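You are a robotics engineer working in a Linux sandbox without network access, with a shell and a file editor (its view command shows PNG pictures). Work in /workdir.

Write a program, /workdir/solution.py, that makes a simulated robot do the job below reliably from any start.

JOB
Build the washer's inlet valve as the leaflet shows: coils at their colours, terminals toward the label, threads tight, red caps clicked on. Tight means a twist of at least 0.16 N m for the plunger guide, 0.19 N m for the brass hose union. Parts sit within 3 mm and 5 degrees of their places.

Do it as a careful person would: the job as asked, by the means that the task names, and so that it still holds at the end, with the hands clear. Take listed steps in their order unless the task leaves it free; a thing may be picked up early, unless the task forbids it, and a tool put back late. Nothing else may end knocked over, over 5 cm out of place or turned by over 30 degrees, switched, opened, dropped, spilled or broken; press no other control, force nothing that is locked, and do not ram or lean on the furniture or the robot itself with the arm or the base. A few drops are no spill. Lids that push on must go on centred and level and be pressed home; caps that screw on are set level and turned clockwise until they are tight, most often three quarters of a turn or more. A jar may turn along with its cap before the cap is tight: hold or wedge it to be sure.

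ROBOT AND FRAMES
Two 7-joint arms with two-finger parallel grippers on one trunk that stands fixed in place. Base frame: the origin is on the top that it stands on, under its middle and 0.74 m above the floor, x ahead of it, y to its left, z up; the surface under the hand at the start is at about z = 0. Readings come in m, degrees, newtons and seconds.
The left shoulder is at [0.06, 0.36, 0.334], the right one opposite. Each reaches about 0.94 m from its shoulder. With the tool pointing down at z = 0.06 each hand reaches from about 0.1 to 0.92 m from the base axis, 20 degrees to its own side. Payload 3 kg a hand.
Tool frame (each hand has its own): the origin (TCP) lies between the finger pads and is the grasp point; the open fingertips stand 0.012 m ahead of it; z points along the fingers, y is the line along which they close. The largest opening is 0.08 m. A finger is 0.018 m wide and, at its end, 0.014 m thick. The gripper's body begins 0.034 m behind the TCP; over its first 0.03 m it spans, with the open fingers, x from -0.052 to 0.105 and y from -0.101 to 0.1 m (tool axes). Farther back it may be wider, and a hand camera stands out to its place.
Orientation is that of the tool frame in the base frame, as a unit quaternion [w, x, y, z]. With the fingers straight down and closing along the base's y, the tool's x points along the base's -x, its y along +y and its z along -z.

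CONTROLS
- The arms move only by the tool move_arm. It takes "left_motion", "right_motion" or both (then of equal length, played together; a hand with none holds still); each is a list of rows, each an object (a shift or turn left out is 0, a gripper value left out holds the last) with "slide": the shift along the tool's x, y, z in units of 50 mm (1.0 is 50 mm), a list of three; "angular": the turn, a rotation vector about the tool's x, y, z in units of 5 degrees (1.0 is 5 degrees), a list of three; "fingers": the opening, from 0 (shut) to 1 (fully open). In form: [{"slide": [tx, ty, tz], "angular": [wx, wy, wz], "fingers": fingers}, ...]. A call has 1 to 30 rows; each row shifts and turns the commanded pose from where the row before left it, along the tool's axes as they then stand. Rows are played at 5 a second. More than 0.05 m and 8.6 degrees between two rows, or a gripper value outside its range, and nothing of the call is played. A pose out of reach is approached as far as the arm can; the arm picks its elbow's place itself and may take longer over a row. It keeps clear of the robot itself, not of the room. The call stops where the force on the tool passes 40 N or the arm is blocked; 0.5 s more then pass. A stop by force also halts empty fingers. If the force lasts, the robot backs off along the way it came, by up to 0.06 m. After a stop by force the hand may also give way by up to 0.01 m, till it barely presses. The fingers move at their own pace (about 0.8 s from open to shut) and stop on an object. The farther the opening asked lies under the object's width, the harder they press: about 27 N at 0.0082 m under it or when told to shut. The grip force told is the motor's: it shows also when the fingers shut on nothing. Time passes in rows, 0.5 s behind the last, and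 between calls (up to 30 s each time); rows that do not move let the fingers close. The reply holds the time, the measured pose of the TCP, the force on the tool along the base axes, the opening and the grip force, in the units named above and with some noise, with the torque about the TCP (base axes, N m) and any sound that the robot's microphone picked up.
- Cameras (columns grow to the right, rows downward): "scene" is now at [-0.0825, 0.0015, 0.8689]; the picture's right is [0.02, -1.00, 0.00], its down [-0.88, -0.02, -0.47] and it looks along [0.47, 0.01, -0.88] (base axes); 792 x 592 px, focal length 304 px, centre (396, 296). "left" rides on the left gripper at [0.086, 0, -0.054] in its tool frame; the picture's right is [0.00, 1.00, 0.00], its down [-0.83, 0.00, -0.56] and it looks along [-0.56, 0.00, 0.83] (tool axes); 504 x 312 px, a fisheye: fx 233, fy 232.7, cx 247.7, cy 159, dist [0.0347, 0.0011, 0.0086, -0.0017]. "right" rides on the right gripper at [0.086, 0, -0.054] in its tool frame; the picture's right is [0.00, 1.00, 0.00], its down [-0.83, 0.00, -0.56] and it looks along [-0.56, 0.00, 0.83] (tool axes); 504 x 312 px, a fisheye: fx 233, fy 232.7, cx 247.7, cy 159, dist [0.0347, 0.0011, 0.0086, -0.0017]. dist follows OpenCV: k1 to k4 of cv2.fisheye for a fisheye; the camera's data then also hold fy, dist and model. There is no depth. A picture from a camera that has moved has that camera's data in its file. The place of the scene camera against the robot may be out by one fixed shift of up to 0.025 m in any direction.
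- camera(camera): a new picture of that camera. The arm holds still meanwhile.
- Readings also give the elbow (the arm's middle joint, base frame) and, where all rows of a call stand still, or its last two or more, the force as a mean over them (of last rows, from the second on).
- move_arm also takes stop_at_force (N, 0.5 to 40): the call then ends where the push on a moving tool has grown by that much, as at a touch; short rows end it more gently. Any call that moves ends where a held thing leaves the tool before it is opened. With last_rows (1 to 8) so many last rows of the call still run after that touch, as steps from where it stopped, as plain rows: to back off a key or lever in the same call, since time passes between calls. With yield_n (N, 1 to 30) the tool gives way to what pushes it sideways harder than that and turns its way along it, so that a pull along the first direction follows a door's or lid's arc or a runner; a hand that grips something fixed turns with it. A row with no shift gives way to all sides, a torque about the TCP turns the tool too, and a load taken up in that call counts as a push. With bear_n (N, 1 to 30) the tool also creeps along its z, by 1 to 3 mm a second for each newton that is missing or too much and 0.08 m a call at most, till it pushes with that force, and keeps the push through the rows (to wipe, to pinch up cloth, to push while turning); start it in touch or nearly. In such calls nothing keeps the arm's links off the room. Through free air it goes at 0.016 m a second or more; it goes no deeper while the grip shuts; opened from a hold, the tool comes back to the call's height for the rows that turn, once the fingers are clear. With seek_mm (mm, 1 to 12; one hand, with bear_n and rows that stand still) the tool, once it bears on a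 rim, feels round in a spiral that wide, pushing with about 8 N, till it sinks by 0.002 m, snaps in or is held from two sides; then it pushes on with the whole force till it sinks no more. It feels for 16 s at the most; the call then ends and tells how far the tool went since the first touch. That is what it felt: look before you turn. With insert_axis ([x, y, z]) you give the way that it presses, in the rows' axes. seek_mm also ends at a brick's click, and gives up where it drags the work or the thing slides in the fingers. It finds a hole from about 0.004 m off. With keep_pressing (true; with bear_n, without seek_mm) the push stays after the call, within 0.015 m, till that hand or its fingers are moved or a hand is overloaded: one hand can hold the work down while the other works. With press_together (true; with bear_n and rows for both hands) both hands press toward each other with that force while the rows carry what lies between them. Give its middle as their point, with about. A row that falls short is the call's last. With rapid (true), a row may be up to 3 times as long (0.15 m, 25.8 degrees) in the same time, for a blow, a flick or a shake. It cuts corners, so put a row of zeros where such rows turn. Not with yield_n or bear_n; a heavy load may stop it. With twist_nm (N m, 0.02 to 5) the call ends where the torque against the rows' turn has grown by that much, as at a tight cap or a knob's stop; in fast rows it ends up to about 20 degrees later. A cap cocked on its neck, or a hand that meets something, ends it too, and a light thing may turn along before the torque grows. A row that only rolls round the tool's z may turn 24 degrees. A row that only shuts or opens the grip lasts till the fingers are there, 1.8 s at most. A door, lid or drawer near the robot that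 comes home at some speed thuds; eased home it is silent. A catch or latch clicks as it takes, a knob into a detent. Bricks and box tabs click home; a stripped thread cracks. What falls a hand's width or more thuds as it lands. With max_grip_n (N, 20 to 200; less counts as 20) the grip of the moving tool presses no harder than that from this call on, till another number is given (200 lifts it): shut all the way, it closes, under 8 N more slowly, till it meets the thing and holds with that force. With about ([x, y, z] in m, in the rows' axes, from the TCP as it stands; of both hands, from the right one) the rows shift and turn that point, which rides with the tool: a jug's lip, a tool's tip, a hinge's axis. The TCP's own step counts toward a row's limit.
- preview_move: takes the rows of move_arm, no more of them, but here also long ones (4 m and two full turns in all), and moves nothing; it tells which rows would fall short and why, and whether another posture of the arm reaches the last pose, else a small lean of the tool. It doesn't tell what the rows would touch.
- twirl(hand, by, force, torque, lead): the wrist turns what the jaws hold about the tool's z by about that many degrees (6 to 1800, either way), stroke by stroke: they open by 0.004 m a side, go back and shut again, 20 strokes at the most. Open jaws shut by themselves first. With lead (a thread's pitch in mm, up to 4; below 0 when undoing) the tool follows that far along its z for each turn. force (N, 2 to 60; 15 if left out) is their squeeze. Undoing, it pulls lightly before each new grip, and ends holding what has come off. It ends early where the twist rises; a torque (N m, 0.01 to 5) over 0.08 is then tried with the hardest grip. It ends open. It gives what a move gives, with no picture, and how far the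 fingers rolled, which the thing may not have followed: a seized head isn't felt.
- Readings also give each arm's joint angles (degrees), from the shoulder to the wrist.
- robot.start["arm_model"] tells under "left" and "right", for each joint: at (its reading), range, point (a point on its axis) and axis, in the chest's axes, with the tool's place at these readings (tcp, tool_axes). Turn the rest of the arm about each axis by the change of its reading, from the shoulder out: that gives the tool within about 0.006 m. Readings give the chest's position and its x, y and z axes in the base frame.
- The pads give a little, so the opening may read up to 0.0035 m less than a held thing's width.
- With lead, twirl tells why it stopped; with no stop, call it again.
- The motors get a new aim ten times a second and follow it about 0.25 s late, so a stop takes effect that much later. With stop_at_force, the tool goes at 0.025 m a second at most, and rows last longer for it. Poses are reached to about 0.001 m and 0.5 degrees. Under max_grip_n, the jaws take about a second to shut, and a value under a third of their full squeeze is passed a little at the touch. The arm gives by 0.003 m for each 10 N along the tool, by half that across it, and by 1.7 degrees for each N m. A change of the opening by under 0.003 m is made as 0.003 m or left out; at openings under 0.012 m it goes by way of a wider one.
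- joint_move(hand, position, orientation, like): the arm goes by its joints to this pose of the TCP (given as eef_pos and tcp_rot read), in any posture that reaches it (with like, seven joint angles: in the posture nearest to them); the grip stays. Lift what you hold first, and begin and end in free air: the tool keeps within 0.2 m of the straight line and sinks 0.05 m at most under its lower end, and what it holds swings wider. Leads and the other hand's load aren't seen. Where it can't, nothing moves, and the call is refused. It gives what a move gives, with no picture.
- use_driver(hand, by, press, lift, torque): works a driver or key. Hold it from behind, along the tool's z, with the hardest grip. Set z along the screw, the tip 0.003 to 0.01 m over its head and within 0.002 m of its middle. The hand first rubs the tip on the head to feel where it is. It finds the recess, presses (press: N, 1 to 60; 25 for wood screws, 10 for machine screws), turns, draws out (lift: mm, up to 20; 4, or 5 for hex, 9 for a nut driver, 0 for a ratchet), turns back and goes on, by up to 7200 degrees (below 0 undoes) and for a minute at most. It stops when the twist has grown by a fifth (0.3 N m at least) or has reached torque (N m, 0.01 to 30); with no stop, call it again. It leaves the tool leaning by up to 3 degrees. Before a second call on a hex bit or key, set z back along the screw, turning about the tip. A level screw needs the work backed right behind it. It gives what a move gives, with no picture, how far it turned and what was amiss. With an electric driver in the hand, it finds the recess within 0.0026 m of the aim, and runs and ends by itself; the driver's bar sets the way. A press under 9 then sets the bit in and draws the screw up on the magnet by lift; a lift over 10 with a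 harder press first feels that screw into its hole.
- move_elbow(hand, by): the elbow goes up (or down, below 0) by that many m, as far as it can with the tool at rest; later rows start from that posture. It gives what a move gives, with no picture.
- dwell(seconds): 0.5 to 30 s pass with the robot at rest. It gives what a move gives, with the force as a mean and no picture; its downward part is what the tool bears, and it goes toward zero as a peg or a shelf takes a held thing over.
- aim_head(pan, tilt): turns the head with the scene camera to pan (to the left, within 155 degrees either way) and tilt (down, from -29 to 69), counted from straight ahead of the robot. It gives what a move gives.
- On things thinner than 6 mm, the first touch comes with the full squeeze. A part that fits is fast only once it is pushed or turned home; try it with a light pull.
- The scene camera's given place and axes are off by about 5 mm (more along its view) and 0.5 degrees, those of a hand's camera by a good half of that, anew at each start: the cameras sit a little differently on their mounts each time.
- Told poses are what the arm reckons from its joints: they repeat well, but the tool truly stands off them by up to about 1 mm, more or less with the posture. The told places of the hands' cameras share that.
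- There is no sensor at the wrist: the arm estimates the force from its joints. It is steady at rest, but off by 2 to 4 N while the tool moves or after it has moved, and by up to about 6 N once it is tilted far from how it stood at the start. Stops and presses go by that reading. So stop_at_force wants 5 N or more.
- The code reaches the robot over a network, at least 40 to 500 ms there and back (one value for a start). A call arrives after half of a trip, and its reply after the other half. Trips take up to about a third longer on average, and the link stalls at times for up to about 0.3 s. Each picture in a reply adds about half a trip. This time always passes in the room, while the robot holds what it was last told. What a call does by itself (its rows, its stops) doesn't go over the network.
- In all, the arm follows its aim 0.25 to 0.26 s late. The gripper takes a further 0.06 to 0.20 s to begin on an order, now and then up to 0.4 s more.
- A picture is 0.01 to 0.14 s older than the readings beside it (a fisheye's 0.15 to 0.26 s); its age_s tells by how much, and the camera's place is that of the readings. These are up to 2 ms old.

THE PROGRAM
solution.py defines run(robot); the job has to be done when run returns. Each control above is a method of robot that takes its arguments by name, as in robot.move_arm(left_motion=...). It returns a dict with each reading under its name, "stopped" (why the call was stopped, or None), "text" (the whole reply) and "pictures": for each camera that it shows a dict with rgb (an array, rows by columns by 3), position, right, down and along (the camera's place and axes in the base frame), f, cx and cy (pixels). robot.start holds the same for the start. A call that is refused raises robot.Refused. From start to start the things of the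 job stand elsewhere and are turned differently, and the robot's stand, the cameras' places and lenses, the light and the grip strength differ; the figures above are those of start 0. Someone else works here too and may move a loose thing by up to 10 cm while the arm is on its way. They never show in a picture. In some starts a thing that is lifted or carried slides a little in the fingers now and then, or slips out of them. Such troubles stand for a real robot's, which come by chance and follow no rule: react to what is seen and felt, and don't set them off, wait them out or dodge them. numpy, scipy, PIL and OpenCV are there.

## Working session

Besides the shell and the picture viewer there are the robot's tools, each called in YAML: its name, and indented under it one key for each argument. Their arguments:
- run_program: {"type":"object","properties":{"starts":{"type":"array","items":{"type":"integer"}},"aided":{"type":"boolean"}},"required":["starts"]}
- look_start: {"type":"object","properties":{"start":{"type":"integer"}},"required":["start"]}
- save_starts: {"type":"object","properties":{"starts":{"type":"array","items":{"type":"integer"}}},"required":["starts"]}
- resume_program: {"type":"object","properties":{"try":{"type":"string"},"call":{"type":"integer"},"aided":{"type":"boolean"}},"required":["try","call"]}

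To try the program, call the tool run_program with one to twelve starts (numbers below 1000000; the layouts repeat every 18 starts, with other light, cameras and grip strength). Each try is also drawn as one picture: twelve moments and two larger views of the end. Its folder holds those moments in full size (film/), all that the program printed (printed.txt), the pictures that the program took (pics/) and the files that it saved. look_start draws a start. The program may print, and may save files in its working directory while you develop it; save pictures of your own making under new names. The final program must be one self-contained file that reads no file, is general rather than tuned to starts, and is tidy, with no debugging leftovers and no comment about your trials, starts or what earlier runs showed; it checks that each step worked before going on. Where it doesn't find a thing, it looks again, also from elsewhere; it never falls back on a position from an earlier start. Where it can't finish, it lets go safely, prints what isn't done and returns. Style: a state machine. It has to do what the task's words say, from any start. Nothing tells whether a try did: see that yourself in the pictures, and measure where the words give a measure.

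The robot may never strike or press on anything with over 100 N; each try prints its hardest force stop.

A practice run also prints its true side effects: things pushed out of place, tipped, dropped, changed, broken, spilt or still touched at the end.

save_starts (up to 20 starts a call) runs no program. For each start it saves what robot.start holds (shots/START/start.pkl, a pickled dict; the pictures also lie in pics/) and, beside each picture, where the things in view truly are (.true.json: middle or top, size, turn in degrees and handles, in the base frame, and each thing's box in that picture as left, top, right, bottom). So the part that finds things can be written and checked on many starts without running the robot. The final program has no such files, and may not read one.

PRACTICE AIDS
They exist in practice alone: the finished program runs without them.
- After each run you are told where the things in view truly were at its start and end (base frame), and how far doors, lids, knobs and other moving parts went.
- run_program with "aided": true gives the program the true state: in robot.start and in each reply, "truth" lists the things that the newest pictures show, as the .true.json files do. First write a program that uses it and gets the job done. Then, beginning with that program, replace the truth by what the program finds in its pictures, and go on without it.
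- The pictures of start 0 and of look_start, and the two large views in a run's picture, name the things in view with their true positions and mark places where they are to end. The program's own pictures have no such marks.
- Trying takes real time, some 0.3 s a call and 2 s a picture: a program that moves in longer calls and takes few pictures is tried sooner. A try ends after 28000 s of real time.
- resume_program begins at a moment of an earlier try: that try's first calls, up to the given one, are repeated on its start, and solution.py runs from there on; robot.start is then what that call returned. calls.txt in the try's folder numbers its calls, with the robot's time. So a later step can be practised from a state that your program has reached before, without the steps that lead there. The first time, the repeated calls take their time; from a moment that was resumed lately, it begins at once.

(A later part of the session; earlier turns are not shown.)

```bash
cd /workdir/w/src; cat a_head.py b_shape.py c_models.py
```

```text
"""Builds the washer's inlet valve. Lengths are in mm, angles in degrees, poses are 4 x 4 matrices."""
import contextlib
import copy
import functools
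import itertools
from dataclasses import dataclass, replace
from enum import Enum, auto

import cv2
import numpy as np
from scipy.optimize import linear_sum_assignment
from scipy.spatial.transform import Rotation

UP = np.array([0.0, 0.0, 1.0])


# ---------------------------------------------------------------- poses

def turn(axis, angle):
    """The pose that turns by angle about the axis 'x', 'y' or 'z'."""
    i, j = {'x': (1, 2), 'y': (2, 0), 'z': (0, 1)}[axis]
    pose = np.eye(4)
    pose[i, i] = pose[j, j] = np.cos(np.radians(angle))
    pose[j, i] = np.sin(np.radians(angle))
    pose[i, j] = -pose[j, i]
    return pose


def shift(x=0.0, y=0.0, z=0.0):
    pose = np.eye(4)
    pose[:3, 3] = x, y, z
    return pose


def inverse(pose):
    back = np.eye(4)
    back[:3, :3] = pose[:3, :3].T
    back[:3, 3] = -pose[:3, :3].T @ pose[:3, 3]
    return back


def apply(pose, points):
    return np.asarray(points, float) @ pose[:3, :3].T + pose[:3, 3]


def nudge(step):
    """The pose of a shift step[:3] and a rotation vector step[3:]."""
    pose = shift(*step[:3])
    pose[:3, :3] = Rotation.from_rotvec(np.radians(step[3:])).as_matrix()
    return pose


def rotation_vector(pose):
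    return np.degrees(Rotation.from_matrix(pose[:3, :3]).as_rotvec())


def attitude(pose):
    return shift(*-pose[:3, 3]) @ pose


def lean(pose):
    """The angle between a pose's z and the vertical."""
    return np.degrees(np.arccos(np.clip(pose[2, 2], -1, 1)))


def heading(vector):
    return np.degrees(np.arctan2(vector[1], vector[0]))


def wrap(angle):
    return (angle + 180) % 360 - 180


def length(vectors):
    return np.sqrt(np.sum(np.square(vectors), axis=-1))


def apart(a, b):
    """The level distance between two poses."""
    return length(a[:2, 3] - b[:2, 3])


# ---------------------------------------------------------------- shapes

class Shape:
    """A rigid body made of cones and boxes, with the edges and paints that a camera sees of it."""

    def __init__(self, spacing=1.5):
        self.spacing = spacing
        self.cones, self.boxes, self.paints = [], [], []
        self.edges = np.zeros((0, 7))     # point, tangent, number of its curve
        self.skin = np.zeros((0, 4))      # point, number of its paint or -1

    def _edge(self, points, tangents):
        number = self.edges[-1, 6] + 1 if len(self.edges) else 0
        rows = np.column_stack([points, np.broadcast_to(tangents, points.shape), np.full(len(points), number)])
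        self.edges = np.vstack([self.edges, rows])

    def patch(self, points, paint):
        if paint and paint not in self.paints:
            self.paints.append(paint)
        points = np.reshape(points, (-1, 3))
        number = self.paints.index(paint) if paint else -1
        self.skin = np.vstack([self.skin, np.column_stack([points, np.full(len(points), number)])])
        return self

    @staticmethod
    def circle(radius, z, at, spacing):
        count = 4 * int(np.ceil(max(radius, 0.1) * np.pi / 2 / spacing))
        angle = (np.arange(count) + 0.5) * 2 * np.pi / count
        cos, sin = np.cos(angle), np.sin(angle)
        return (np.column_stack([at[0] + radius * cos, at[1] + radius * sin, np.full(count, z)]),
                np.column_stack([-sin, cos, 0 * cos]))

    def _between(self, low, high, spacing):
        count = max(1, int(round((high - low) / spacing)))
        return low + (np.arange(count) + 0.5) * (high - low) / count

    def ring(self, radius, z, at=(0, 0), paint=None):
        """A level circular edge, and the paint seen within it."""
        self._edge(*self.circle(radius, z, at, min(self.spacing, radius / 2.5)))
        if paint:
            self.patch(self.circle(radius / 2, z, at, radius / 3)[0], paint)
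        return self

    def line(self, start, end):
        start, end = np.array(start, float), np.array(end, float)
        size = length(end - start)
        self._edge(start + np.outer(self._between(0, size, self.spacing), end - start) / size, (end - start) / size)
        return self

    def frame(self, x, y, z, corner=0):
        """A level rectangle of edges, without its rounded corners."""
        for side in x:
            self.line((side, y[0] + corner, z), (side, y[1] - corner, z))
        for side in y:
            self.line((x[0] + corner, side, z), (x[1] - corner, side, z))
        return self

    def cone(self, radius, z, paint=None, at=(0, 0), rims=(0, 1)):
        """A solid of revolution between two heights; rims names the ends that show as edges."""
        radius = np.broadcast_to(radius, 2).astype(float)
        self.cones.append((*at, *radius, *z))
        for end in rims:
            self.ring(radius[end], z[end], at)
        for height in self._between(*z, 2.5 * self.spacing):
            self.patch(self.circle(np.interp(height, z, radius), height, at, 2.5 * self.spacing)[0], paint)
        for end in (0, 1):
            self.patch(self.circle(radius[end], z[end], at, 2.5 * self.spacing)[0], None)
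        return self

    def box(self, x, y, z, paint=None, corner=0, edges='top'):
        """A solid box; edges is None, 'top' or 'all'."""
        spans = np.array([x, y, z], float)
        self.boxes.append(spans)
        if edges:
            self.frame(x, y, z[1], corner)
        if edges == 'all':
            self.frame(x, y, z[0], corner)
            for u, v in itertools.product(x, y):
                self.line((u, v, z[0] + corner), (u, v, z[1] - corner))
        inner = [self._between(*span, 3 * self.spacing) for span in spans]
        for ends in itertools.product((False, True), repeat=3):
            if any(ends):
                grid = [span if end else steps for span, steps, end in zip(spans, inner, ends)]
                self.patch(list(itertools.product(*grid)), paint if sum(ends) == 1 else None)
        return self

    @property
    def middle(self):
        return (self.skin[:, :3].min(0) + self.skin[:, :3].max(0)) / 2

    def bare(self):
        """The shape without its paints, for a thing whose shine can't be relied on."""
        bare = copy.copy(self)
        bare.paints, bare.skin = [], self.skin * (1, 1, 1, 0) - (0, 0, 0, 1)
        return bare

    @property
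    def height(self):
        return self.skin[:, 2].max()

    def outline(self, eye):
        """All edges that may show from eye, the cones' silhouettes among them."""
        rows = [self.edges]
        for number, (x, y, r0, r1, z0, z1) in enumerate(self.cones):
            slope = (r1 - r0) / (z1 - z0)
            away = np.hypot(eye[0] - x, eye[1] - y)
            share = (r0 + slope * (eye[2] - z0)) / max(away, 1e-6)
            if abs(share) < 1 and z1 - z0 >= 3:
                z = self._between(z0 + 0.5, z1 - 0.5, self.spacing)
                radius = r0 + slope * (z - z0)
                for side in (-1, 1):
                    angle = np.arctan2(eye[1] - y, eye[0] - x) + side * np.arccos(share)
                    cos, sin = np.cos(angle), np.sin(angle)
                    row = np.empty((len(z), 7))
                    row[:, 0], row[:, 1], row[:, 2] = x + radius * cos, y + radius * sin, z
                    row[:, 3:] = slope * cos, slope * sin, 1, -1 - number
                    rows.append(row)
        return np.vstack(rows)

    def hides(self, points, eye, swell=-0.35):
        """Which points lie behind or in the shape, swollen by so much, as seen from eye."""
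        ray = eye - points
        ray = np.where(np.abs(ray) < 1e-9, 1e-9, ray)
        hidden = np.zeros(len(points), bool)
        for spans in self.boxes:
            a, b = (spans[:, 0] - swell - points) / ray, (spans[:, 1] + swell - points) / ray
            hidden |= np.maximum(np.minimum(a, b).max(1), 0) < np.minimum(np.maximum(a, b).min(1), 1)
        level = np.sum(ray[:, :2] ** 2, axis=1)
        for x, y, r0, r1, z0, z1 in self.cones:
            a, b = (z0 - swell - points[:, 2]) / ray[:, 2], (z1 + swell - points[:, 2]) / ray[:, 2]
            first, last = np.maximum(np.minimum(a, b), 0), np.minimum(np.maximum(a, b), 1)
            dx, dy = points[:, 0] - x, points[:, 1] - y
            t = np.clip(-(dx * ray[:, 0] + dy * ray[:, 1]) / level, first, last)
            radius = r0 + (r1 - r0) * (points[:, 2] + t * ray[:, 2] - z0) / (z1 - z0)
            hidden |= (first < last) & (np.hypot(dx + t * ray[:, 0], dy + t * ray[:, 1]) < radius + swell)
        return hidden


@dataclass(eq=False)
class Thing:
    shape: Shape
    pose: np.ndarray

    @property
    def middle(self):
        return apply(self.pose, self.shape.middle)

    def hides(self, points, eye, swell=0.5):
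        back = inverse(self.pose)
        return self.shape.hides(apply(back, points), apply(back, eye), swell)

    @property
    def skin(self):
        return apply(self.pose, self.shape.skin[:, :3])

    def solids(self):
        """The corners of each of its boxes and cones."""
        solids = [list(itertools.product(*spans)) for spans in self.shape.boxes]
        solids += [np.vstack([Shape.circle(r0, z0, (x, y), 2)[0], Shape.circle(r1, z1, (x, y), 2)[0]])
                   for x, y, r0, r1, z0, z1 in self.shape.cones]
        return [apply(self.pose, solid) for solid in solids]


# ---------------------------------------------------------------- the valve and its parts

SEAT_Y = (58.0, 0.0, -58.0)
POST_Y = (102.0, -102.0)
INLET_X = -62.0
TRAY_FLOOR, TRAY_RIM, REST_TOP = 4.0, 13.0, 14.0
PITCH, NUT = 2.0, 34.5
COLOURS = ('blue', 'yellow', 'green')


def disc(radius, z):
    return Shape.circle(radius, z, (0, 0), radius / 2)[0]


def valve_shape():
    """The valve's body on its board: the origin is on the bench under the middle seat, the label lies toward -x."""
    shape = Shape(2.0)
    shape.box((-97, 53), (-125, 125), (0, 11.5), 'dark', corner=5).frame((-97, 53), (-125, 125), 0, 5)
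    shape.box((-94, -82.3), (-108.5, 108.5), (11, 12.3), 'light')
    shape.box((-18, 18), (-110, 110), (12, 37), 'light', edges=None)
    shape.box((-60, -18), (-12.5, 12.5), (12, 30), 'light', edges=None)
    shape.cone(13.5, (12, 52), 'light', (INLET_X, 0), rims=(1,)).ring(9.5, 52, (INLET_X, 0))
    for y in SEAT_Y:
        shape.cone(12.7, (37, 50), 'light', (0, y)).ring(11, 50, (0, y))
        shape.box((18, 44), (y - 6, y + 6), (19, 31), edges=None)
    for y in POST_Y:
        shape.cone(5.6, (37, 89.5), 'light', (0, y)).cone(3.6, (89.5, 105), 'light', (0, y), rims=(1,))
    for x, y in itertools.product((-89.3, 45.2), (-117.4, 117.4)):
        shape.ring(4, 13, (x, y))
    return shape


def lettering_shape():
    """Lines that cover the valve's label."""
    shape = Shape(6.0)
    for x in np.arange(-95, -81, 0.8):
        shape.line((x, -109, 13), (x, 109, 13))
    return shape


def coil_shape(colour):
    """The origin is under the bore; the terminals point toward -x."""
    shape = Shape(1.5).box((-18, 18), (-18, 18), (0, 26), edges='all').ring(8.3, 26).patch(disc(14, 26), colour)
    shape.patch(list(itertools.product((18,), (-12, 0, 12), (8, 18))), colour)
    shape.patch(list(itertools.product((-6, 0, 6), (-18, 18), (10, 17))), 'dull')
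    shape.box((-23, -18), (-11, 11), (6, 20), 'dark', edges=None)
    for y in (-5, 5):
        shape.box((-31, -23), (y - 0.5, y + 0.5), (11, 16), edges=None).patch([(x, y, 16) for x in (-26, -28, -30)], 'glint')
    return shape


def bar_shape():
    shape = Shape(2.0).box((-14.2, 14.2), (-112.2, 112.2), (0, 5))
    shape.patch(list(itertools.product((-11, 11), range(-105, 106, 10), (5,))), 'bright')
    for y in SEAT_Y:
        shape.ring(8.3, 5, (0, y))
    for y in POST_Y:
        shape.ring(3.8, 5, (0, y))
    return shape


def tray_shape(x, y):
    """A tray that reaches so far from its middle."""
    shape = Shape(10.0).box((-x, x), (-y, y), (0, TRAY_FLOOR), edges=None)
    for side in (-1, 1):
        shape.box(sorted((side * x, side * (x - 8))), (-y, y), (0, TRAY_RIM), edges=None)
        shape.box((-x, x), sorted((side * y, side * (y - 8))), (0, TRAY_RIM), edges=None)
    return shape


@dataclass(eq=False)
class Kind:
    """How a kind of part looks, is held and goes on. Heights on the valve are those of its foot."""
    name: str
    shape: Shape
    least: float        # the lowest score that it is believed at
    width: float        # between the fingers
    tips: float         # the fingertips' height over its foot
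    entry: float        # where it first meets the valve
    rest: float         # where it comes to rest
    home: float         # where it is when fastened
    sides: int = 0      # how many ways round the fingers can take it, 0 if it is round
    squeeze: float = 9  # how far under its width the fingers are told to shut
    deeper: float = 0   # how much farther down the fingertips go where they have the room

    @property
    def twins(self):
        return [turn('z', 360 * side / max(self.sides, 1)) for side in range(max(self.sides, 1))]


@dataclass(eq=False)
class Part(Thing):
    kind: Kind

    @property
    def upright(self):
        return lean(self.pose) < 1


VALVE, LETTERING = valve_shape(), lettering_shape()
RESTS = Shape().box((-22, 22), (-88, -72), (0, REST_TOP)).box((-22, 22), (72, 88), (0, REST_TOP))
HOLDER = Shape().cone(8.5, (0, 10))

DIAPHRAGM = Kind('diaphragm', Shape(0.8).patch(disc(6.4, 14), 'bright').cone(10, (0, 2), rims=(1,))
                 .cone(7.75, (2, 14), rims=(1,)).ring(4.9, 14, paint='dark'), 0.25, 15.5, 6, 50, 46, 46, squeeze=3)
PLUNGER = Kind('plunger', Shape(0.8).cone(5, (0, 33.4), rims=(1,)).cone((5, 4.1), (33.4, 34.6), rims=(1,))
               .patch(disc(2.5, 34.6), 'bright'), 0.18, 10, 22, 60, 51, 51, deeper=8)
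GUIDE = Kind('plunger guide', Shape(1.2).cone(7.85, (21, 57), 'grey').patch(disc(12.5, 21), 'grey')
             .cone(17, (0, 21), 'dark'), 0.16, 15.7, 37, 85, 49, 42, deeper=11)
COILS = {colour: Kind(f'{colour} coil', coil_shape(colour), 0.2, 36, 23, 99, 63, 63, sides=4) for colour in COLOURS}
BAR = Kind('clamp bar', bar_shape(), 0.2, 28.4, 1, 105, 89, 89, sides=2)
CAP = Kind('red cap', Shape(0.8).cone(7.85, (0, 15), 'red').patch(disc(4, 15), 'red'), 0.2, 15.7, 4, 105, 94, 94)
LIMITER = Kind('flow limiter', Shape(0.8).cone(9.2, (0, 25), 'orange').ring(6.7, 25, paint='dark')
               .patch(disc(7.9, 25), 'orange'), 0.25, 18.3, 18.5, 52, 36, 36)
STRAINER = Kind('strainer', Shape(0.8).cone(6, (0, 6), rims=()).cone(9.2, (6, 7.5), rims=(1,))
                .cone((7.5, 6), (7.5, 21), 'grey', rims=(1,)).patch(disc(3.5, 21), 'bright'), 0.2, 14, 11, 61, 55, 55)
UNION = Kind('hose union', Shape(1.2).cone(17.4, (0, 19), 'brass').cone(13, (19, 39), 'brass', rims=(1,))
             .cone((13, 6.8), (39, 43), 'brass', rims=()).cone(6.7, (43, 56), 'brass', rims=(1,)).ring(4.2, 56),
             0.22, 26, 27, 76, 46, 41, deeper=4.5)


# How each kind looks from all sides, and the tilts at which it comes to rest when it falls.
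FALLEN = {
    DIAPHRAGM: (Shape(1.2).cone(7.75, (2, 14), 'grey').cone(10, (0, 2)).ring(4.9, 14).patch(disc(6.4, 14), 'bright')
                .patch(disc(7, 0), 'dark'), (0, 20, 102, 180)),
    PLUNGER: (Shape(1.2).cone(5, (0, 34), 'grey'), (0, 90)),
    GUIDE: (Shape(1.8).cone(7.85, (21, 57), 'grey').cone(17, (0, 21), 'grey'), (0, 90, 105, 180)),
    CAP: (Shape(1.2).cone(7.85, (0, 15), 'red').ring(3.8, 0).patch(disc(3.8, 15), 'plain'), (0, 90, 180)),
    LIMITER: (Shape(1.2).cone(9.2, (0, 25), 'orange').ring(6.7, 25).patch(disc(6.7, 0), 'plain'), (0, 60, 90, 180)),
    STRAINER: (Shape(1.2).cone((7.5, 6), (7.5, 21), 'grey').cone(9.2, (6, 7.5)).cone(6, (0, 6)), (0, 101, 180)),
    UNION: (UNION.shape, (0, 90, 103)),
    BAR: (BAR.shape, (0, 25)),
    **{coil: (coil.shape, (0, 90)) for coil in COILS.values()}}


def leaflet(colours):
    """The leaflet's steps, for the colours of the three seats. Each step is a list of parts at their places on the valve."""
    seats, inlet = [(0, y) for y in SEAT_Y], (INLET_X, 0)
    steps = [[(kind, seat) for seat in seats] for kind in (DIAPHRAGM, PLUNGER, GUIDE)]
    steps += [[(COILS[colour], seat) for colour, seat in zip(colours, seats)], [(BAR, (0, 0))], [(CAP, (0, y)) for y in POST_Y]]
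    steps += [[(kind, inlet)] for kind in (LIMITER, STRAINER, UNION)]
    return [[Part(kind.shape, shift(*place, kind.home), kind) for kind, place in step] for step in steps]
```

```bash
cd /workdir/w/src; cat d_view.py e_room.py
```

```text
# ---------------------------------------------------------------- seeing

def ramp(value, zero, one):
    return np.clip((value - zero) / (one - zero), 0, 1)


# The hue of each paint, its leeway, and the saturations between which it begins to count.
HUES = {'red': (-3, 16, 0.25, 0.5), 'orange': (-39, 14, 0.36, 0.55), 'brass': (-72, 11, 0.3, 0.48),
        'yellow': (-81, 12, 0.55, 0.85), 'green': (-148, 28, 0.12, 0.4), 'blue': (132, 28, 0.2, 0.45),
        'bench': (-60, 22, 0.04, 0.12), 'tray': (141, 35, 0.04, 0.1)}


class View:
    """A picture with its camera.

    mount is the camera's true pose in its told one, white is how it shows white; covers are things that block it."""

    def __init__(self, picture, mount=None, white=1.0, covers=()):
        axes = np.array([picture['right'], picture['down'], picture['along']], float).T
        self.told = shift(*np.array(picture['position']) * 1000)
        self.told[:3, :3] = Rotation.from_matrix(axes).as_matrix()
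        self.remount(np.eye(4) if mount is None else mount)
        self.white, self.covers = white, list(covers)
        self.focal = np.array([picture['f'], picture.get('fy', picture['f'])])
        self.centre = np.array([picture['cx'], picture['cy']])
        self.dist = np.array(picture['dist']) if picture.get('model') == 'fisheye' else None
        self.range = 1200 if self.dist is None else 200
        self.rgb = np.asarray(picture['rgb'])
        self.size = np.array(self.rgb.shape[1::-1])
        self._maps = {}

    def remount(self, mount):
        self.pose = self.told @ mount
        self.eye = self.pose[:3, 3]

    def rebalance(self, white):
        self.white, self._maps = white, {}

    def pixels(self, local):
        """Where points given in the camera's axes show."""
        off = np.hypot(local[..., 0], local[..., 1]) + 1e-9
        if self.dist is None:
            scale = 1 / np.maximum(local[..., 2], 1e-3)
        else:
            angle = np.arctan2(off, local[..., 2])
            scale = angle * (1 + angle ** 2 * np.polyval(self.dist[::-1], np.minimum(angle, 1.4) ** 2)) / off
        return local[..., :2] * scale[..., None] * self.focal + self.centre

    def project(self, points):
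        return self.pixels((np.asarray(points, float) - self.eye) @ self.pose[:3, :3])

    def shows(self, pixels, border=3):
        inside = np.all((pixels >= border) & (pixels <= self.size - 1 - border), axis=-1)
        return inside if self.dist is None else inside & (length(pixels - self.centre) < 1.15 * self.focal[0])

    def map(self, name):
        """A picture derived from this one: 'tone', 'grain' or the likeness to a paint."""
        if name not in self._maps:
            self._maps[name] = self._derive(name).astype(np.float32)
        return self._maps[name]

    def _derive(self, name):
        if name == 'rgb':
            return self.rgb
        if name == 'clear':
            mask = np.zeros(self.rgb.shape[:2], np.uint8)
            for corners in (solid for cover in self.covers for solid in cover.solids()):
                cv2.fillConvexPoly(mask, cv2.convexHull(np.round(self.project(corners)).astype(np.int32)), 1)
            return self.shows(np.dstack(np.indices(mask.shape)[::-1])) & (cv2.dilate(mask, np.ones((3, 3))) == 0)
        if name == 'tone':
            return np.log(cv2.GaussianBlur(self.rgb.astype(np.float32), (0, 0), 0.6) + 25)
        if name == 'grain':
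            gx, gy = (cv2.Scharr(self.map('tone'), cv2.CV_32F, *order, scale=1 / 32) for order in ((1, 0), (0, 1)))
            xx, yy, xy = (cv2.GaussianBlur((a * b).mean(2), (0, 0), 0.6) for a, b in ((gx, gx), (gy, gy), (gx, gy)))
            return np.dstack([xx - yy, 2 * xy]) / (xx + yy + 0.025 ** 2)[..., None]
        if name == 'plain':
            return ramp(length(self.map('grain')), 0.75, 0.35)
        if name == 'lighter':
            tone = self.map('tone').mean(2)
            return tone - cv2.GaussianBlur(tone, (0, 0), 15)
        if name == 'light':
            return ramp(self.map('lighter'), -0.1, 0.25)
        if name == 'dark':
            return ramp(self.map('lighter'), 0.1, -0.25)
        if name == 'glint':
            red = self.map('tone')[..., 0]
            return ramp(cv2.dilate(red - cv2.medianBlur(red, 5), np.ones((3, 3))), 0.04, 0.15)
        if name == 'chroma':
            logs = np.log(cv2.GaussianBlur(self.rgb.astype(np.float32), (0, 0), 0.9) / self.white + 10)
            return logs[..., ::2] - logs[..., 1:2]
        chroma = self.map('chroma')
        if name == 'grey':
            return ramp(length(chroma - (-0.03, 0.05)), 0.16, 0.07)
        if name == 'dull':
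            return ramp(length(chroma), 0.45, 0.25)
        if name == 'bright':
            return self.map('grey') * self.map('light')
        hue, leeway, pale, full = HUES[name]
        off = wrap(np.degrees(np.arctan2(chroma[..., 1], chroma[..., 0])) - hue)
        return ramp(np.abs(off), 1.6 * leeway, 0.6 * leeway) * ramp(length(chroma), pale, full)

    def discount(self, things):
        """Wipes out the edges of things that are known, so that they are not taken for those of another."""
        known = np.zeros(self.rgb.shape[:2], np.uint8)
        for thing in things:
            rows, pixels, normals = self.edges(thing, [other for other in things if other is not thing])
            reach = 0.6 * thing.shape.spacing * self.focal[0] / length(apply(thing.pose, rows[:, :3]) - self.eye)
            along = normals[:, ::-1] * (1, -1) * reach[:, None]
            strokes = np.stack([pixels - along, pixels + along], axis=1)[self.shows(pixels)]
            cv2.polylines(known, np.round(strokes).astype(np.int32), False, 1, 2)
        self.map('grain')[known > 0] = 0

    def ignore(self, points):
        """Takes the picture to be blocked where the points show."""
        pixels, blocked = self.project(points), np.zeros(self.rgb.shape[:2], np.uint8)
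        blocked[tuple(np.round(pixels[self.shows(pixels, 0)]).astype(int).T[::-1])] = 1
        self.map('clear')[cv2.dilate(blocked, np.ones((5, 5))) > 0] = 0

    def sample(self, name, pixels):
        count = pixels.size // 2
        table = np.zeros((count // 512 + 1, 512, 2), np.float32)
        table.reshape(-1, 2)[:count] = pixels.reshape(-1, 2)
        values = cv2.remap(self.map(name), table, None, cv2.INTER_LINEAR)
        return values.reshape(-1, *values.shape[2:])[:count].reshape(pixels.shape[:-1] + values.shape[2:])

    def visible(self, thing, rows, others=()):
        """The rows (points first) of a thing that show, with their pixels."""
        rows = rows[~thing.shape.hides(rows[:, :3], apply(inverse(thing.pose), self.eye))]
        for other in others:
            rows = rows[~other.hides(apply(thing.pose, rows[:, :3]), self.eye)]
        return rows, self.project(apply(thing.pose, rows[:, :3]))

    def edges(self, thing, others=()):
        """The visible edge rows of a thing, with their pixels and their normals in the picture."""
        rows, pixels = self.visible(thing, thing.shape.outline(apply(inverse(thing.pose), self.eye)), others)
        along = self.project(apply(thing.pose, rows[:, :3] + 0.1 * rows[:, 3:6])) - pixels
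        return rows, pixels, along[:, ::-1] * (1, -1) / (length(along)[:, None] + 1e-9)

    def match(self, thing, others=(), offsets=np.zeros((1, 2))):
        """How well a thing's edges and paints agree with the picture when moved by each offset in pixels.

        Gives the scores, from 0 to 1, and the share of the thing that the others and the covers leave in sight."""
        rows, pixels, normals = self.edges(thing, others)
        if len(rows) < 8:
            return np.zeros((2, len(offsets)))
        share = len(rows) / len(self.visible(thing, thing.shape.outline(apply(inverse(thing.pose), self.eye)))[0])

        def mean(name, at, factors=None):
            some = np.s_[::1 + len(at) // (40 if factors is None else 100)]
            spots = offsets[:, None] + at[some]
            values = self.sample(name, spots)
            values = values if factors is None else np.einsum('npk,pk->np', values, factors[some])
            clear = self.sample('clear', spots)
            return (values * clear).sum(1) / (clear.sum(1) + 1e-3), clear.mean(1)

        doubled = np.column_stack([normals[:, 0] ** 2 - normals[:, 1] ** 2, 2 * normals[:, 0] * normals[:, 1]])
        edge, clear = mean('grain', pixels, doubled)
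        skin, spots = self.visible(thing, thing.shape.skin[thing.shape.skin[:, 3] >= 0], others)
        paints = [mean(thing.shape.paints[int(number)], spots[skin[:, 3] == number]) for number in np.unique(skin[:, 3])]
        paint = np.prod([0.1 + 0.9 * (1 - (1 - value) * (seen > 0.1)) for value, seen in paints], axis=0)
        return np.maximum(edge, 0) * paint ** (1 / max(len(paints), 1)), share * clear

    def trace(self, thing, others, reach):
        """Pairs each edge point of a thing with the picture's edge within reach pixels across it.

        Gives the edge rows, the pixels found, the normals and a weight for each."""
        rows, pixels, normals = self.edges(thing, others)
        rows, pixels, normals = (array[self.shows(pixels)] for array in (rows, pixels, normals))
        if not len(rows):
            return rows, pixels, normals, np.zeros(0)
        steps = np.arange(-np.ceil(reach) - 1, np.ceil(reach) + 1.1, 0.5)
        across = pixels[:, None] + steps[:, None] * normals[:, None]
        along = 0.7 * normals[:, None, ::-1] * (1, -1)
        colour = sum(self.sample('rgb', across + side * along) for side in (-1, 0, 1)) / 3
        slope = length(colour[:, 2:] - colour[:, :-2])
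        before, here, after = slope[:, :-2], slope[:, 1:-1], slope[:, 2:]
        offset = steps[2:-2] + 0.25 * np.clip((before - after) / np.minimum(before - 2 * here + after, -1e-6), -1, 1)
        contrast = here / (colour.mean((1, 2))[:, None] + 25)
        merit = np.sqrt(contrast) * np.exp(-(offset / reach) ** 2) * (here >= before) * (here >= after)
        best = np.arange(len(rows)), merit.argmax(1)
        weight = (merit[best] > 0) * contrast[best] ** 2 / (contrast[best] ** 2 + 0.1 ** 2)
        return rows, pixels + offset[best][:, None] * normals, normals, weight


def fit(thing, views, spread, others=(), reaches=(3, 2, 1.2, 1.2), pivot=None, mount=None, seeds=None):
    """Moves a thing onto its edges in the views.

    spread tells how far it is likely to be off along and about the axes of pivot, or else of the base. With mount, the
    camera's mount is fitted too, and given back. seeds are the thing as each view alone shows it: the first edges are
    taken from them."""
    spread = np.concatenate([spread, [3, 3, 4, 0.4, 0.4, 0.4] if mount is not None else np.zeros(6)])
    free, step = np.flatnonzero(spread), np.zeros(12)
    start, pivot = thing.pose, shift(*thing.pose[:3, 3]) if pivot is None else pivot

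    def place(step):
        thing.pose = pivot @ nudge(step[:6]) @ inverse(pivot) @ start
        if mount is not None:
            for view in views:
                view.remount(mount @ nudge(step[6:]))

    def errors(step):
        place(step)
        return np.concatenate([np.sum((view.project(apply(thing.pose, rows[:, :3])) - found) * normals, axis=1)
                               for view, (rows, found, normals, _) in zip(views, traces)])

    for reach in reaches:
        traces = [view.trace(seed, [*others, *view.covers], 1.5 if seeds else reach)
                  for view, seed in zip(views, seeds or itertools.repeat(thing))]
        seeds = None
        weight = np.concatenate([trace[3] for trace in traces])
        error = errors(step)
        slopes = np.column_stack([(errors(step + 0.01 * np.eye(12)[k]) - error) / 0.01 for k in free])
        change = np.zeros(len(free))
        for _ in range(6):
            weighted = slopes.T * weight / (1 + ((error + slopes @ change) / (0.5 * reach)) ** 2)
            change = -np.linalg.solve(weighted @ slopes + np.diag(spread[free] ** -2.0),
                                      weighted @ error + step[free] / spread[free] ** 2)
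        step[free] += change
        place(step)
    return None if mount is None else mount @ nudge(step[6:])


def grid(low, high, step):
    """Level points between two corners."""
    return np.dstack(np.meshgrid(*(np.arange(a, b + step / 2, step) for a, b in zip(low, high)), 0.0)).reshape(-1, 3)


def scan(views, shape, turned, places, others=()):
    """Scores a shape that is turned so at each of the places. Near views count for more."""
    total, weights = np.zeros((2, len(places)))
    middle = apply(turned, shape.middle)
    painted = apply(turned, shape.skin[shape.skin[:, 3] == (0 if shape.paints else -1), :3])
    for view in views:
        pixels, distance = view.project(places + middle), length(places + middle - view.eye)
        seen = np.flatnonzero(view.shows(pixels, 6) & (distance < 2 * view.range))
        if not len(seen):
            continue
        probes = view.project(places[seen, None] + painted[np.linspace(0, len(painted) - 1, 6).astype(int)])
        likely = seen[view.sample(shape.paints[0], probes).max(1) > 0.2] if shape.paints else seen
        score, sight = np.zeros((2, len(places)))
        sight[seen] = view.sample('clear', probes).mean(1)
        cells = np.floor((pixels[likely] - pixels[seen].mean(0)) / 24 + 0.5) @ (1, 1000)
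        for cell in np.unique(cells):
            group = likely[cells == cell]
            centre = places[group].mean(0)
            score[group], sight[group] = view.match(Thing(shape, shift(*centre) @ turned), others,
                                                    pixels[group] - view.project(centre + middle))
        weight = sight ** 2 * (distance / view.range) ** -3
        total += weight * score
        weights += weight
    return total / (weights + 0.05)


def rate(views, thing, others=()):
    """How well the views show a thing where it is."""
    return scan(views, thing.shape, attitude(thing.pose), thing.pose[None, :3, 3], others)[0]


def rate_edges(views, thing, others=()):
    return rate(views, Thing(thing.shape.bare, thing.pose), others)


def fit_height(thing, views, rises, others=()):
    """Moves a thing up by that one of the rises at which it shows best, if it does so clearly."""
    moved = [Thing(thing.shape, shift(z=rise) @ thing.pose) for rise in (0, *rises)]
    scores = [rate(views, guess, others) + rate_edges(views, guess, others) for guess in moved]
    say('   rises', np.round(100 * np.array(scores)).astype(int)) if max(scores) > 1.15 * scores[0] else None  #DBG
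    if max(scores) > 1.25 * scores[0] + 0.1:
        thing.pose = moved[np.argmax(scores)].pose


def is_gone(view, thing, others, reach, share):
    """Whether more than that share of a thing should show, and it doesn't within reach pixels."""
    scores, sight = view.match(thing, others, grid((-reach, -reach), (reach, reach), 1)[:, :2])
    say('   neighbour', thing.kind.name, scores.max(), sight.min()) if sight.min() > share and scores.max() < 0.2 else None  #DBG
    return sight.min() > share and scores.max() < 0.11


def spot(views, shape, attitudes, places, count=1, others=(), twins=(np.eye(4),), spread=None):
    """The likeliest poses of a shape that stands at one of the places, as pairs of a score and a thing.

    twins are the turns of the shape that leave it looking nearly the same."""
    scores = np.array([scan(views, shape, turned, places, others) for turned in attitudes])
    found = []
    while len(found) < count and scores.size and scores.max() > 0:
        which, where = np.unravel_index(scores.argmax(), scores.shape)
        things = [Thing(shape, shift(*places[where]) @ attitudes[which] @ twin) for twin in twins]
        middle = things[0].middle
        near = [view for view in views if view.shows(view.project(middle)) and length(middle - view.eye) < 2 * view.range]
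        for thing in things:
            fit(thing, near, spread or (1.5, 1.5, 0, 0, 0, 6 * (len(attitudes) > 1)), others, (2.5, 1.5, 1.2), shift(*middle))
        found.append(max(((rate(near, thing, others), thing) for thing in things), key=lambda pair: pair[0]))
        scores[:, length(places - places[where]) < 12] = 0
    return sorted(found, key=lambda pair: -pair[0])


# ---------------------------------------------------------------- room to move

DOWN = turn('y', 180)
LENS = np.array([86.0, 0.0, -54.0])
GAZE = np.array([-0.46, 0.0, 0.88])      # toward the middle of what the hand's camera sees past the fingers
TALLEST = 270.0


def tool_pose(point, yaw=0.0, tilt=0.0):
    """The tool pointing down; a positive tilt swings the fingers toward the side of the hand's camera."""
    return shift(*point) @ turn('z', yaw) @ turn('y', tilt) @ DOWN


def viewpoint(target, distance, yaw, tilt):
    pose = tool_pose((0, 0, 0), yaw, tilt)
    return shift(*target - apply(pose, LENS + distance * GAZE)) @ pose


def fingers_shape(opening):
    shape = Shape(1.0)
    for side in (-1, 1):
        for inner, outer, z in ((0, 14.5, (3, 12)), (0, 17, (-5, 3)), (5, 21.5, (-14, -5)), (8, 27, (-34, -14))):
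            shape.box((-9, 9), sorted(side * (opening / 2 + np.array([inner, outer]))), z, edges=None)
    return shape


def palm_shape():
    shape = Shape(2.0)
    for x, y, z in (((-20, 20), 102, (-60, -34)), ((-30, 30), 102, (-110, -60)), ((-52, -20), 18, (-90, -45)),
                    ((70, 105), 13, (-80, -46)), ((20, 80), 9, (-100, -66))):
        shape.box(x, (-y, y), z, edges=None)
    return shape.cone((64, 52), (-240, -110), rims=())


PALM = palm_shape().skin[:, :3]


@functools.lru_cache(maxsize=None)
def finger_points(opening):
    return fingers_shape(opening).skin[:, :3]


class Relief:
    """The height of the ground and of the things on it, on a grid of 1 mm."""
    ORIGIN, SIZE = np.array([-20, -1050]), (800, 2100)
    GROWTH = np.ones((3, 3), np.uint8), cv2.getStructuringElement(cv2.MORPH_CROSS, (3, 3))

    def __init__(self, ground, things):
        self.grids, self.rooms = [(10 * np.broadcast_to(ground, self.SIZE)).astype(np.int16)], {}
        for corners in (solid for thing in things for solid in thing.solids()):
            cells = np.round((corners[:, :2] - self.ORIGIN)[:, ::-1] * 16).astype(np.int32)
            low = np.maximum(cells.min(0) // 16, 0)
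            high = np.maximum(cells.max(0) // 16 + 2, 0)
            window = self.grids[0][low[1]:high[1], low[0]:high[0]]
            if window.size:
                raised = np.zeros(window.shape, np.int16)
                cv2.fillConvexPoly(raised, cv2.convexHull(cells - 16 * low), int(10 * corners[:, 2].max()), shift=4)
                np.maximum(window, raised, out=window)

    @classmethod
    def points(cls, step):
        """The middles of cells of that size, on the bench."""
        x, y = np.mgrid[:cls.SIZE[0]:step, :cls.SIZE[1]:step] + (step - 1) / 2
        return np.dstack([x + cls.ORIGIN[0], y + cls.ORIGIN[1], 0 * x])

    def height(self, points, margin=0):
        """The greatest height within margin of each point."""
        while len(self.grids) <= margin:
            self.grids.append(cv2.dilate(self.grids[-1], self.GROWTH[len(self.grids) % 2]))
        cells = np.clip(np.round(points[..., :2] - self.ORIGIN).astype(int), 0, np.array(self.SIZE) - 1)
        return self.grids[margin][cells[..., 0], cells[..., 1]] / 10

    def gap(self, points, margin=0):
        """How far the points could sink before one of them touches."""
        return np.min(points[..., 2] - self.height(points, margin))

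    def room(self, pose, opening):
        """From 0 where the hand would touch something to 6 where it has plenty of room."""
        key = (np.round(pose, 2).tobytes(), round(opening))
        if key not in self.rooms:
            palm, fingers = apply(pose, PALM), apply(pose, finger_points(round(opening)))
            self.rooms[key] = next((margin for margin in range(6) if self.gap(fingers, margin) < 0.3
                                    or self.gap(palm, 2 + 2 * margin) < 2 + margin), 6)
        return self.rooms[key]
```

```bash
cd /workdir/w/src; cat f_arm.py g_find.py
```

```text
# ---------------------------------------------------------------- the arms

class Trouble(Exception):
    """A step did not go as planned."""


class Dropped(Trouble):
    """The part has left the fingers."""


class Arm:
    NEAREST, FARTHEST = 213, 705      # how near to the shoulder and how far from it the wrist's middle gets
    UPPER_ARM, FOREARM = 327, 393
    WRIST = np.array([0.0, 0.0, -207.0])
    ELBOW_UP, ELBOW_ASIDE = (0, 0, 0, 125, 0, 55, 0), (-55, -62, 80, 165, 75, 65, -50)      # postures for a hand straight ahead

    def __init__(self, robot, side):
        self.robot, self.side = robot, side
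        self.sign = 1 if side == 'left' else -1
        self.shoulder = np.array([60.0, 360.0 * self.sign])
        self.parking = tool_pose((330, 620 * self.sign, 330), 40 * self.sign)
        self.reading = robot.start
        self.mount, self.white, self.valve = None, 1.0, None      # known once its camera is calibrated
        self.barred, self.heard = [], ''                          # poses that it did not reach, sounds since its last grip

    def call(self, control, **arguments):
        """Gives why the call was stopped, or None."""
        self.reading = getattr(self.robot, control)(**arguments)
        self.heard += str(self.reading.get('heard') or '')
        say('   STOP', control, [k for k in arguments], self.reading['stopped'], self.reading[self.side + '_wrist_force']) if self.reading['stopped'] and ('40' in self.reading['stopped'] or not {'stop_at_force', 'twist_nm', 'seek_mm'} & set(arguments)) else None  #DBG
        if 'left the tool' in (self.reading['stopped'] or ''):
            raise Dropped('the part slipped out of the fingers')
        return self.reading['stopped']

    @property
    def pose(self):
        w, x, y, z = self.reading[f'{self.side}_tcp_rot']
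        pose = shift(*np.array(self.reading[f'{self.side}_eef_pos']) * 1000)
        pose[:3, :3] = Rotation.from_quat([x, y, z, w]).as_matrix()
        return pose

    @property
    def opening(self):
        return self.reading[f'{self.side}_gripper_width'] * 1000

    @property
    def holding(self):
        return self.reading[f'{self.side}_grasp_force'] > 0.6

    def look(self):
        picture = self.robot.camera(camera=self.side)['pictures'][self.side]
        return View(picture, self.mount, self.white, [Thing(fingers_shape(self.opening), self.pose)])

    def spoke(self, pose):
        """The level way from the shoulder to the wrist."""
        return apply(pose, self.WRIST)[:2] - self.shoulder

    def posture(self, pose):
        """With the elbow up: the distance from the shoulder to the wrist's middle, which lies 88 mm off the tool's axis,
        and how far the wrist is bent backward."""
        way = (apply(pose, self.WRIST) - (*self.shoulder, 334)) @ pose[:3, :3]
        way[:2] *= 1 - 88 / length(way[:2])
        span, way = length(way), pose[:3, :3] @ way
        fold = np.degrees(np.arccos(np.clip((span ** 2 + self.FOREARM ** 2 - self.UPPER_ARM ** 2) / (2 * span * self.FOREARM), -1, 1)))
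        forearm = turn('z', heading(way)) @ turn('y', fold + 12 - heading((length(way[:2]), way[2])))
        return span, np.degrees(np.arcsin(pose[:3, 2] @ forearm[:3, 2]))

    def easy_yaw(self, point):
        """The yaw at which the last joint is in the middle of its range."""
        return heading(point[:2] - self.shoulder) - 45 * self.sign

    def split(self, pose):
        """A pose's yaw, counted the way the last joint can turn, and its lean as a rotation vector."""
        _, _, z, w = Rotation.from_matrix((pose @ DOWN)[:3, :3]).as_quat()
        middle = self.easy_yaw(apply(pose, self.WRIST))
        yaw = middle + wrap(np.degrees(2 * np.arctan2(z, w)) - middle)
        return yaw, rotation_vector(turn('z', -yaw) @ pose @ DOWN)

    def strain(self, pose):
        """From 0 for an easy pose to 1 at the limit of what the arm is likely to reach."""
        if any(np.abs(pose - other)[:3, :3].max() < 0.15 and apart(pose, other) < 12 + 1.2 * (180 - lean(other)) for other in self.barred):
            return np.inf
        wrist, spoke = apply(pose, self.WRIST), self.spoke(pose)
        span, bend = self.posture(pose)
        mast = length(self.shoulder + spoke * np.clip(-self.shoulder @ spoke / (spoke @ spoke), 0, 1))
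        neighbour = length(np.array([wrist[:2], pose[:2, 3]]) - self.shoulder * (1, -1)).min()
        return max(0, (abs(self.split(pose)[0] - self.easy_yaw(wrist)) - 100) / 50, (197 - mast) / 35, (235 - neighbour) / 40,
                   (bend - 12) / 15, 1 + max(self.NEAREST - span, span - self.FARTHEST) / 50)

    def line(self, start, goal, step=45.0, angle=8.4):
        """The poses along the straight way from start to goal."""
        (yaw0, lean0), (yaw1, lean1) = self.split(start), self.split(goal)
        way = goal[:3, 3] - start[:3, 3]
        count = int(np.ceil(max(1e-3, length(way) / step, (abs(yaw1 - yaw0) + length(lean1 - lean0)) / angle)))
        return [shift(*start[:3, 3] + share * way) @ turn('z', yaw0 + share * (yaw1 - yaw0))
                @ nudge([0, 0, 0, *lean0 + share * (lean1 - lean0)]) @ DOWN
                for share in np.arange(1, count + 1) / count]

    def route(self, start, goal, relief, points, clearance):
        """Up, across and down to goal, so that the points, which ride with the tool, pass so high over everything."""
        poses = [start, *self.line(start, goal, 12, 4)]
        steps = np.arange(len(poses))
        for _ in range(3):
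            for step, pose in enumerate(poses):
                spoke = self.spoke(pose)
                out = np.clip(self.NEAREST + 35 - self.posture(pose)[0], 0, 5 * min(step, steps[-1] - step))
                poses[step] = shift(*spoke * out / length(spoke)) @ pose
            need = np.array([pose[2, 3] + max(0, clearance - relief.gap(apply(pose, points), 9)) for pose in poses])
            need = np.max(need - 12 * np.maximum(np.abs(steps[:, None] - steps) - 1, 0), axis=1)
            need = np.minimum(np.maximum.accumulate(need), np.maximum.accumulate(need[::-1])[::-1])
            poses = [shift(z=height - pose[2, 3]) @ pose for pose, height in zip(poses, need)]
        way = [start]
        for stop in (poses[0], *poses[:-1:2], poses[-1], poses[-1], goal, goal, goal):
            way += self.line(way[-1], stop, 35)
        return way[1:]

    def rows(self, poses):
        steps = [inverse(last) @ pose for last, pose in zip([self.pose, *poses], poses)]
        return [{'slide': (step[:3, 3] / 50).tolist(), 'angular': (rotation_vector(step) / 5).tolist()} for step in steps]

    def reaches(self, *routes):
        some = [pose for route in routes for pose in (*route[:-1:1 + len(route) // (25 // len(routes))], route[-1])]
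        reply = self.robot.preview_move(**{f'{self.side}_motion': self.rows(some)})
        say('   preview', len(some), reply['text'][:230]) if 'every row is in reach' not in reply else None  #DBG
        return 'every row is in reach' in reply

    def follow(self, poses, **options):
        """Plays the poses. Gives why it was stopped, or None."""
        rows = self.rows(poses)
        for first in range(0, len(rows), 30):
            if self.call('move_arm', **{f'{self.side}_motion': rows[first:first + 30]}, **options):
                break
        return self.reading['stopped']

    def go(self, poses):
        """Plays a way through free air."""
        for way in (poses, poses[-1:] * 3):
            if self.follow(way) or not 2 < length(self.pose[:3, 3] - poses[-1][:3, 3]) < 20:
                break
        if self.reading['stopped'] or length(self.pose[:3, 3] - poses[-1][:3, 3]) > 4:
            say('   go', self.reading['stopped'], six(poses[-1], self.pose), self.reading[f'{self.side}_joint angles'])  #DBG
            self.barred.append(poses[-1])
            raise Trouble(f'the {self.side} hand did not get where it was sent')

    def step(self, goal, step=6):
        """Goes a short way straight to goal, and settles there."""
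        self.go([*self.line(self.pose, goal, step, 7), goal, goal])

    def rise(self, height):
        self.step(shift(z=height) @ self.pose)

    def withdraw(self, height, step):
        """Goes up to a height as far as it can: straight, or where that is blocked, slanting toward its own shoulder."""
        for _ in range(12):
            rest, inward = height - self.pose[2, 3], -self.spoke(self.pose) / length(self.spoke(self.pose))
            ways = (self.line(self.pose, shift(*aside * inward, min(up, rest)) @ self.pose, step)
                    for aside, up in ((0, rest), (0, 25), (30, 25), (40, 5)))
            way = rest > 5 and next((way for way in ways if self.reaches(way)), None)
            if not way or self.follow(way):
                break

    def lift(self, height):
        """Rises gently. Gives whether what it holds came along."""
        return not self.follow(self.line(self.pose, shift(z=height) @ self.pose, 5), stop_at_force=15)

    def lower(self, goal, step=1.0, force=7):
        """Goes slowly straight down onto goal. Gives whether it touched something."""
        over = shift(z=self.pose[2, 3] - goal[2, 3]) @ goal
        return bool(self.follow(self.line(self.pose, over) + self.line(over, goal, step), stop_at_force=force))

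    def press(self, force, **options):
        """Bears straight down with a force."""
        axis = (self.pose[:3, :3].T @ -UP).tolist()
        self.follow([self.pose] * 10, bear_n=force, insert_axis=axis, **options)

    def fingers(self, opening, force=200):
        self.heard = ''
        rows = {f'{self.side}_motion': [{'fingers': float(np.clip(opening / 80, 0, 1))}]}
        if self.call('move_arm', **rows, max_grip_n=force):      # a jolt halts the fingers
            self.call('move_arm', **rows, max_grip_n=force)

    def screw(self, angle, step, **options):
        """Turns clockwise along the thread. Gives why it was stopped, or None."""
        return self.follow([self.pose @ shift(z=PITCH * roll / 360) @ turn('z', roll) for roll in range(step, angle + 1, step)], **options)

    @property
    def crooked(self):
        joints = self.reading[f'{self.side}_joint angles']
        return abs(joints[2]) > 25 or abs(joints[4]) > 110

    def rearrange(self, goal, posture=ELBOW_UP):
        """Goes by its joints to goal, in that posture. The hand has to be in free air."""
        swing, (x, y, z, w) = heading(self.spoke(goal)), Rotation.from_matrix(goal[:3, :3]).as_quat().tolist()
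        like = posture + self.sign * np.array([-swing, 0, 0, 0, 0, 0, self.split(goal)[0] - swing])
        self.call('joint_move', hand=self.side, position=(goal[:3, 3] / 1000).tolist(), orientation=[w, x, y, z], like=like.tolist())
        say('   straightened', self.reading[f'{self.side}_joint angles'])  #DBG


# ---------------------------------------------------------------- finding things

def find_valve(view, low, high, step, yaws):
    """The likeliest pose of the valve between two corners of the bench, with its score."""
    places = grid(low, high, step)
    scores = np.array([scan([view], VALVE, turn('z', yaw), places) for yaw in yaws])
    which, where = np.unravel_index(scores.argmax(), scores.shape)
    return scores[which, where], Thing(VALVE, shift(*places[where]) @ turn('z', yaws[which]))


def label_white(views, valve):
    """How the views show the white of the valve's label."""
    points = np.array([[-88, side * y, 12.3] for side in (-1, 1) for y in range(70, 105, 3)], float)
    colours = np.vstack([view.sample('rgb', pixels[view.shows(pixels)])
                         for view in views for pixels in [view.visible(valve, points, view.covers)[1]]])
    return np.median(colours / (colours.mean(1, keepdims=True) + 1e-6), 0)


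def seat_colours(views, valve):
    """The colours of the dots at the three seats, or None if they are not plain to see."""
    patches = [[(-18.1, y + dy, z) for dy in range(-5, 6) for z in range(18, 33)] if y else
               [(x, dy, 30.1) for x in range(-38, -23) for dy in range(-5, 6)] for y in SEAT_Y]

    def likeness(patch, colour):
        shown = [view.sample(colour, pixels) * view.sample('clear', pixels)
                 for view in views for pixels in [view.visible(valve, np.array(patch, float))[1]]]
        return max(np.sort(values)[-20:].sum() / 20 for values in shown)

    table = np.array([[likeness(patch, colour) for colour in COLOURS] for patch in patches])
    say('   dots', (table * 100).round().tolist())  #DBG
    ranked = sorted((np.prod(table[range(3), order] + 0.05), order) for order in itertools.permutations(range(3)))
    return [COLOURS[number] for number in ranked[-1][1]] if ranked[-1][0] > 4 * ranked[-2][0] else None


def wall(valve, foot):
    """The heights of the leaflet, which leans back from a line so far behind the valve."""
    return np.clip(1.7 * (apply(inverse(valve.pose), Relief.points(1))[..., 0] - foot), 0, TALLEST)


def map_bench(views, valve, known):
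    """Gives the trays, and the ground's heights: whatever is not bare bench, a tray or known is taken to be tall."""
    points = Relief.points(2)
    bench, tray, weights = np.zeros((3, *points.shape[:2]), np.float32)
    for view in views:
        distance = length(points - view.eye)
        near = distance < 480
        likeness = np.zeros_like(bench)
        pixels, raised = view.project(points[near]), view.project(points[near] + 8 * UP)
        likeness[near] = view.sample('bench', pixels) * view.sample('clear', pixels)
        bench = np.maximum(bench, cv2.blur(likeness, (3, 3)))
        weight = view.sample('clear', raised) * (distance[near] / 200) ** -4
        tray[near] += view.sample('tray', raised) * weight
        weights[near] += weight

    def patches(mask):
        mask = cv2.morphologyEx(mask.astype(np.uint8), cv2.MORPH_OPEN, np.ones((3, 3)))
        count, labels, stats, _ = cv2.connectedComponentsWithStats(mask)
        return [labels == number for number in sorted(range(1, count), key=lambda n: -stats[n, cv2.CC_STAT_AREA])[:6]]

    trays = []
    for patch in patches(tray > 0.4 * weights + 1e-3):
        middle, size, yaw = cv2.minAreaRect(points[patch][:, :2].astype(np.float32))
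        if 2000 < patch.sum() and max(size) < 400 and length(middle - valve.pose[:2, 3]) < 400:
            long = size[0] > size[1]
            trays.append(Thing(tray_shape(max(size) / 2 + 1, min(size) / 2 + 1), shift(*middle) @ turn('z', yaw + 90 * (not long))))
    free = patches((bench > 0.4) | (Relief(0, [valve, *trays, *known]).height(points, 12) > 0))[0]
    rise = 3.4 * cv2.distanceTransform((~free).astype(np.uint8), cv2.DIST_L2, 5)
    local = apply(inverse(valve.pose), points)
    behind = local[~free & (local[..., 0] > 150) & (np.abs(local[..., 1]) < 100), 0]
    ground = cv2.resize(np.minimum(rise, TALLEST), Relief.SIZE[::-1])
    return trays, np.maximum(ground, wall(valve, behind.min(initial=300)))


def find_parts(views, kinds, places, others):
    """Finds upright parts of the kinds listed. A site that looks like several kinds goes to the one that needs it most."""
    finds = []
    for kind in dict.fromkeys(kinds):
        attitudes = [turn('z', yaw) for yaw in np.arange(0, 360 / kind.sides, 10)] if kind.sides else [np.eye(4)]
        found = spot(views, kind.shape, attitudes, places, kinds.count(kind) + (1 if kind.sides else 6), others, kind.twins)
        finds += [(score / kind.least, Part(kind.shape, thing.pose, kind)) for score, thing in found]
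        say('  ', kind.name, *(f'{score:.2f}@{thing.pose[0, 3]:.0f},{thing.pose[1, 3]:.0f}' for score, thing in found[:4]))  #DBG
    finds = sorted((find for find in finds if find[0] > 1), key=lambda find: find[0])
    merits, parts = np.zeros((len(kinds), len(finds))), {}
    for merit, part in finds:
        site = max(number for number, (_, other) in enumerate(finds) if length(other.middle[:2] - part.middle[:2]) < 16)
        for row in (row for row, kind in enumerate(kinds) if kind is part.kind):
            merits[row, site], parts[row, site] = np.log(merit), part
    return [parts[pair] for pair in zip(*linear_sum_assignment(merits, maximize=True)) if pair in parts]


def lies(kind):
    """The poses in which a part may rest on level ground, with its middle over the origin."""
    shape, tilts = FALLEN[kind]
    poses = []
    for turned in [turn('y', tilt) for tilt in tilts] + [turn('x', 90)] * (kind.sides == 4):
        step = 6 if kind is BAR else 12 if kind.sides or 10 < lean(turned) < 170 else 360
        alike = kind is PLUNGER or (kind is BAR and lean(turned) < 1)
        turned = shift(*-apply(turned, shape.middle)[:2], -apply(turned, shape.skin[:, :3])[:, 2].min()) @ turned
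        poses += [turn('z', yaw) @ turned for yaw in range(0, 180 if alike else 360, step)]
    return poses


def find_stray(views, kind, attitudes, places, others, count=1):
    """The likeliest poses of a part that may rest in any way at one of the places, as pairs of a score and a thing."""
    found = []
    for standing, group in itertools.groupby(attitudes, lambda pose: kind in (PLUNGER, GUIDE) and lean(pose) < 1):
        found += spot(views, kind.shape if standing else FALLEN[kind][0], list(group), places, count, others, spread=(2, 2, 2, 5, 5, 8))
    return sorted(found, key=lambda pair: -pair[0])[:count]


def reverse(thing):
    """A round thing with its ends swapped."""
    return Thing(thing.shape, thing.pose @ shift(z=thing.shape.height) @ turn('y', 180))


def propped(thing):
    """The poses of a thing if it rests on something with one side."""
    middle = shift(*thing.middle)
    return [shift(z=abs(tilt) * thing.shape.height / 120) @ middle @ nudge([0, 0, 0, *tilt * turn('z', yaw)[:3, 0]]) @ inverse(middle) @ thing.pose
            for yaw in heading(thing.pose[:, 1]) + np.arange(0, 180, 45) for tilt in (-24, -12, 12, 24)]


def settle(thing, kind):
    """The part that a thing is: upright if it nearly is, and if round, with its y axis level."""
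    axis = thing.pose[:3, 2] * (-1 if kind is PLUNGER and thing.pose[2, 2] < 0 else 1)
    tilt = np.degrees(np.arccos(np.clip(axis[2], -1, 1)))
    if tilt < 8:
        turned = turn('z', heading(thing.pose[:, 0]) * bool(kind.sides))
    else:
        turned = attitude(thing.pose) if kind.sides else turn('z', heading(axis)) @ turn('y', tilt)
    return Part(kind.shape if tilt < 8 else thing.shape, shift(*thing.middle - apply(turned, thing.shape.middle)) @ turned, kind)
```

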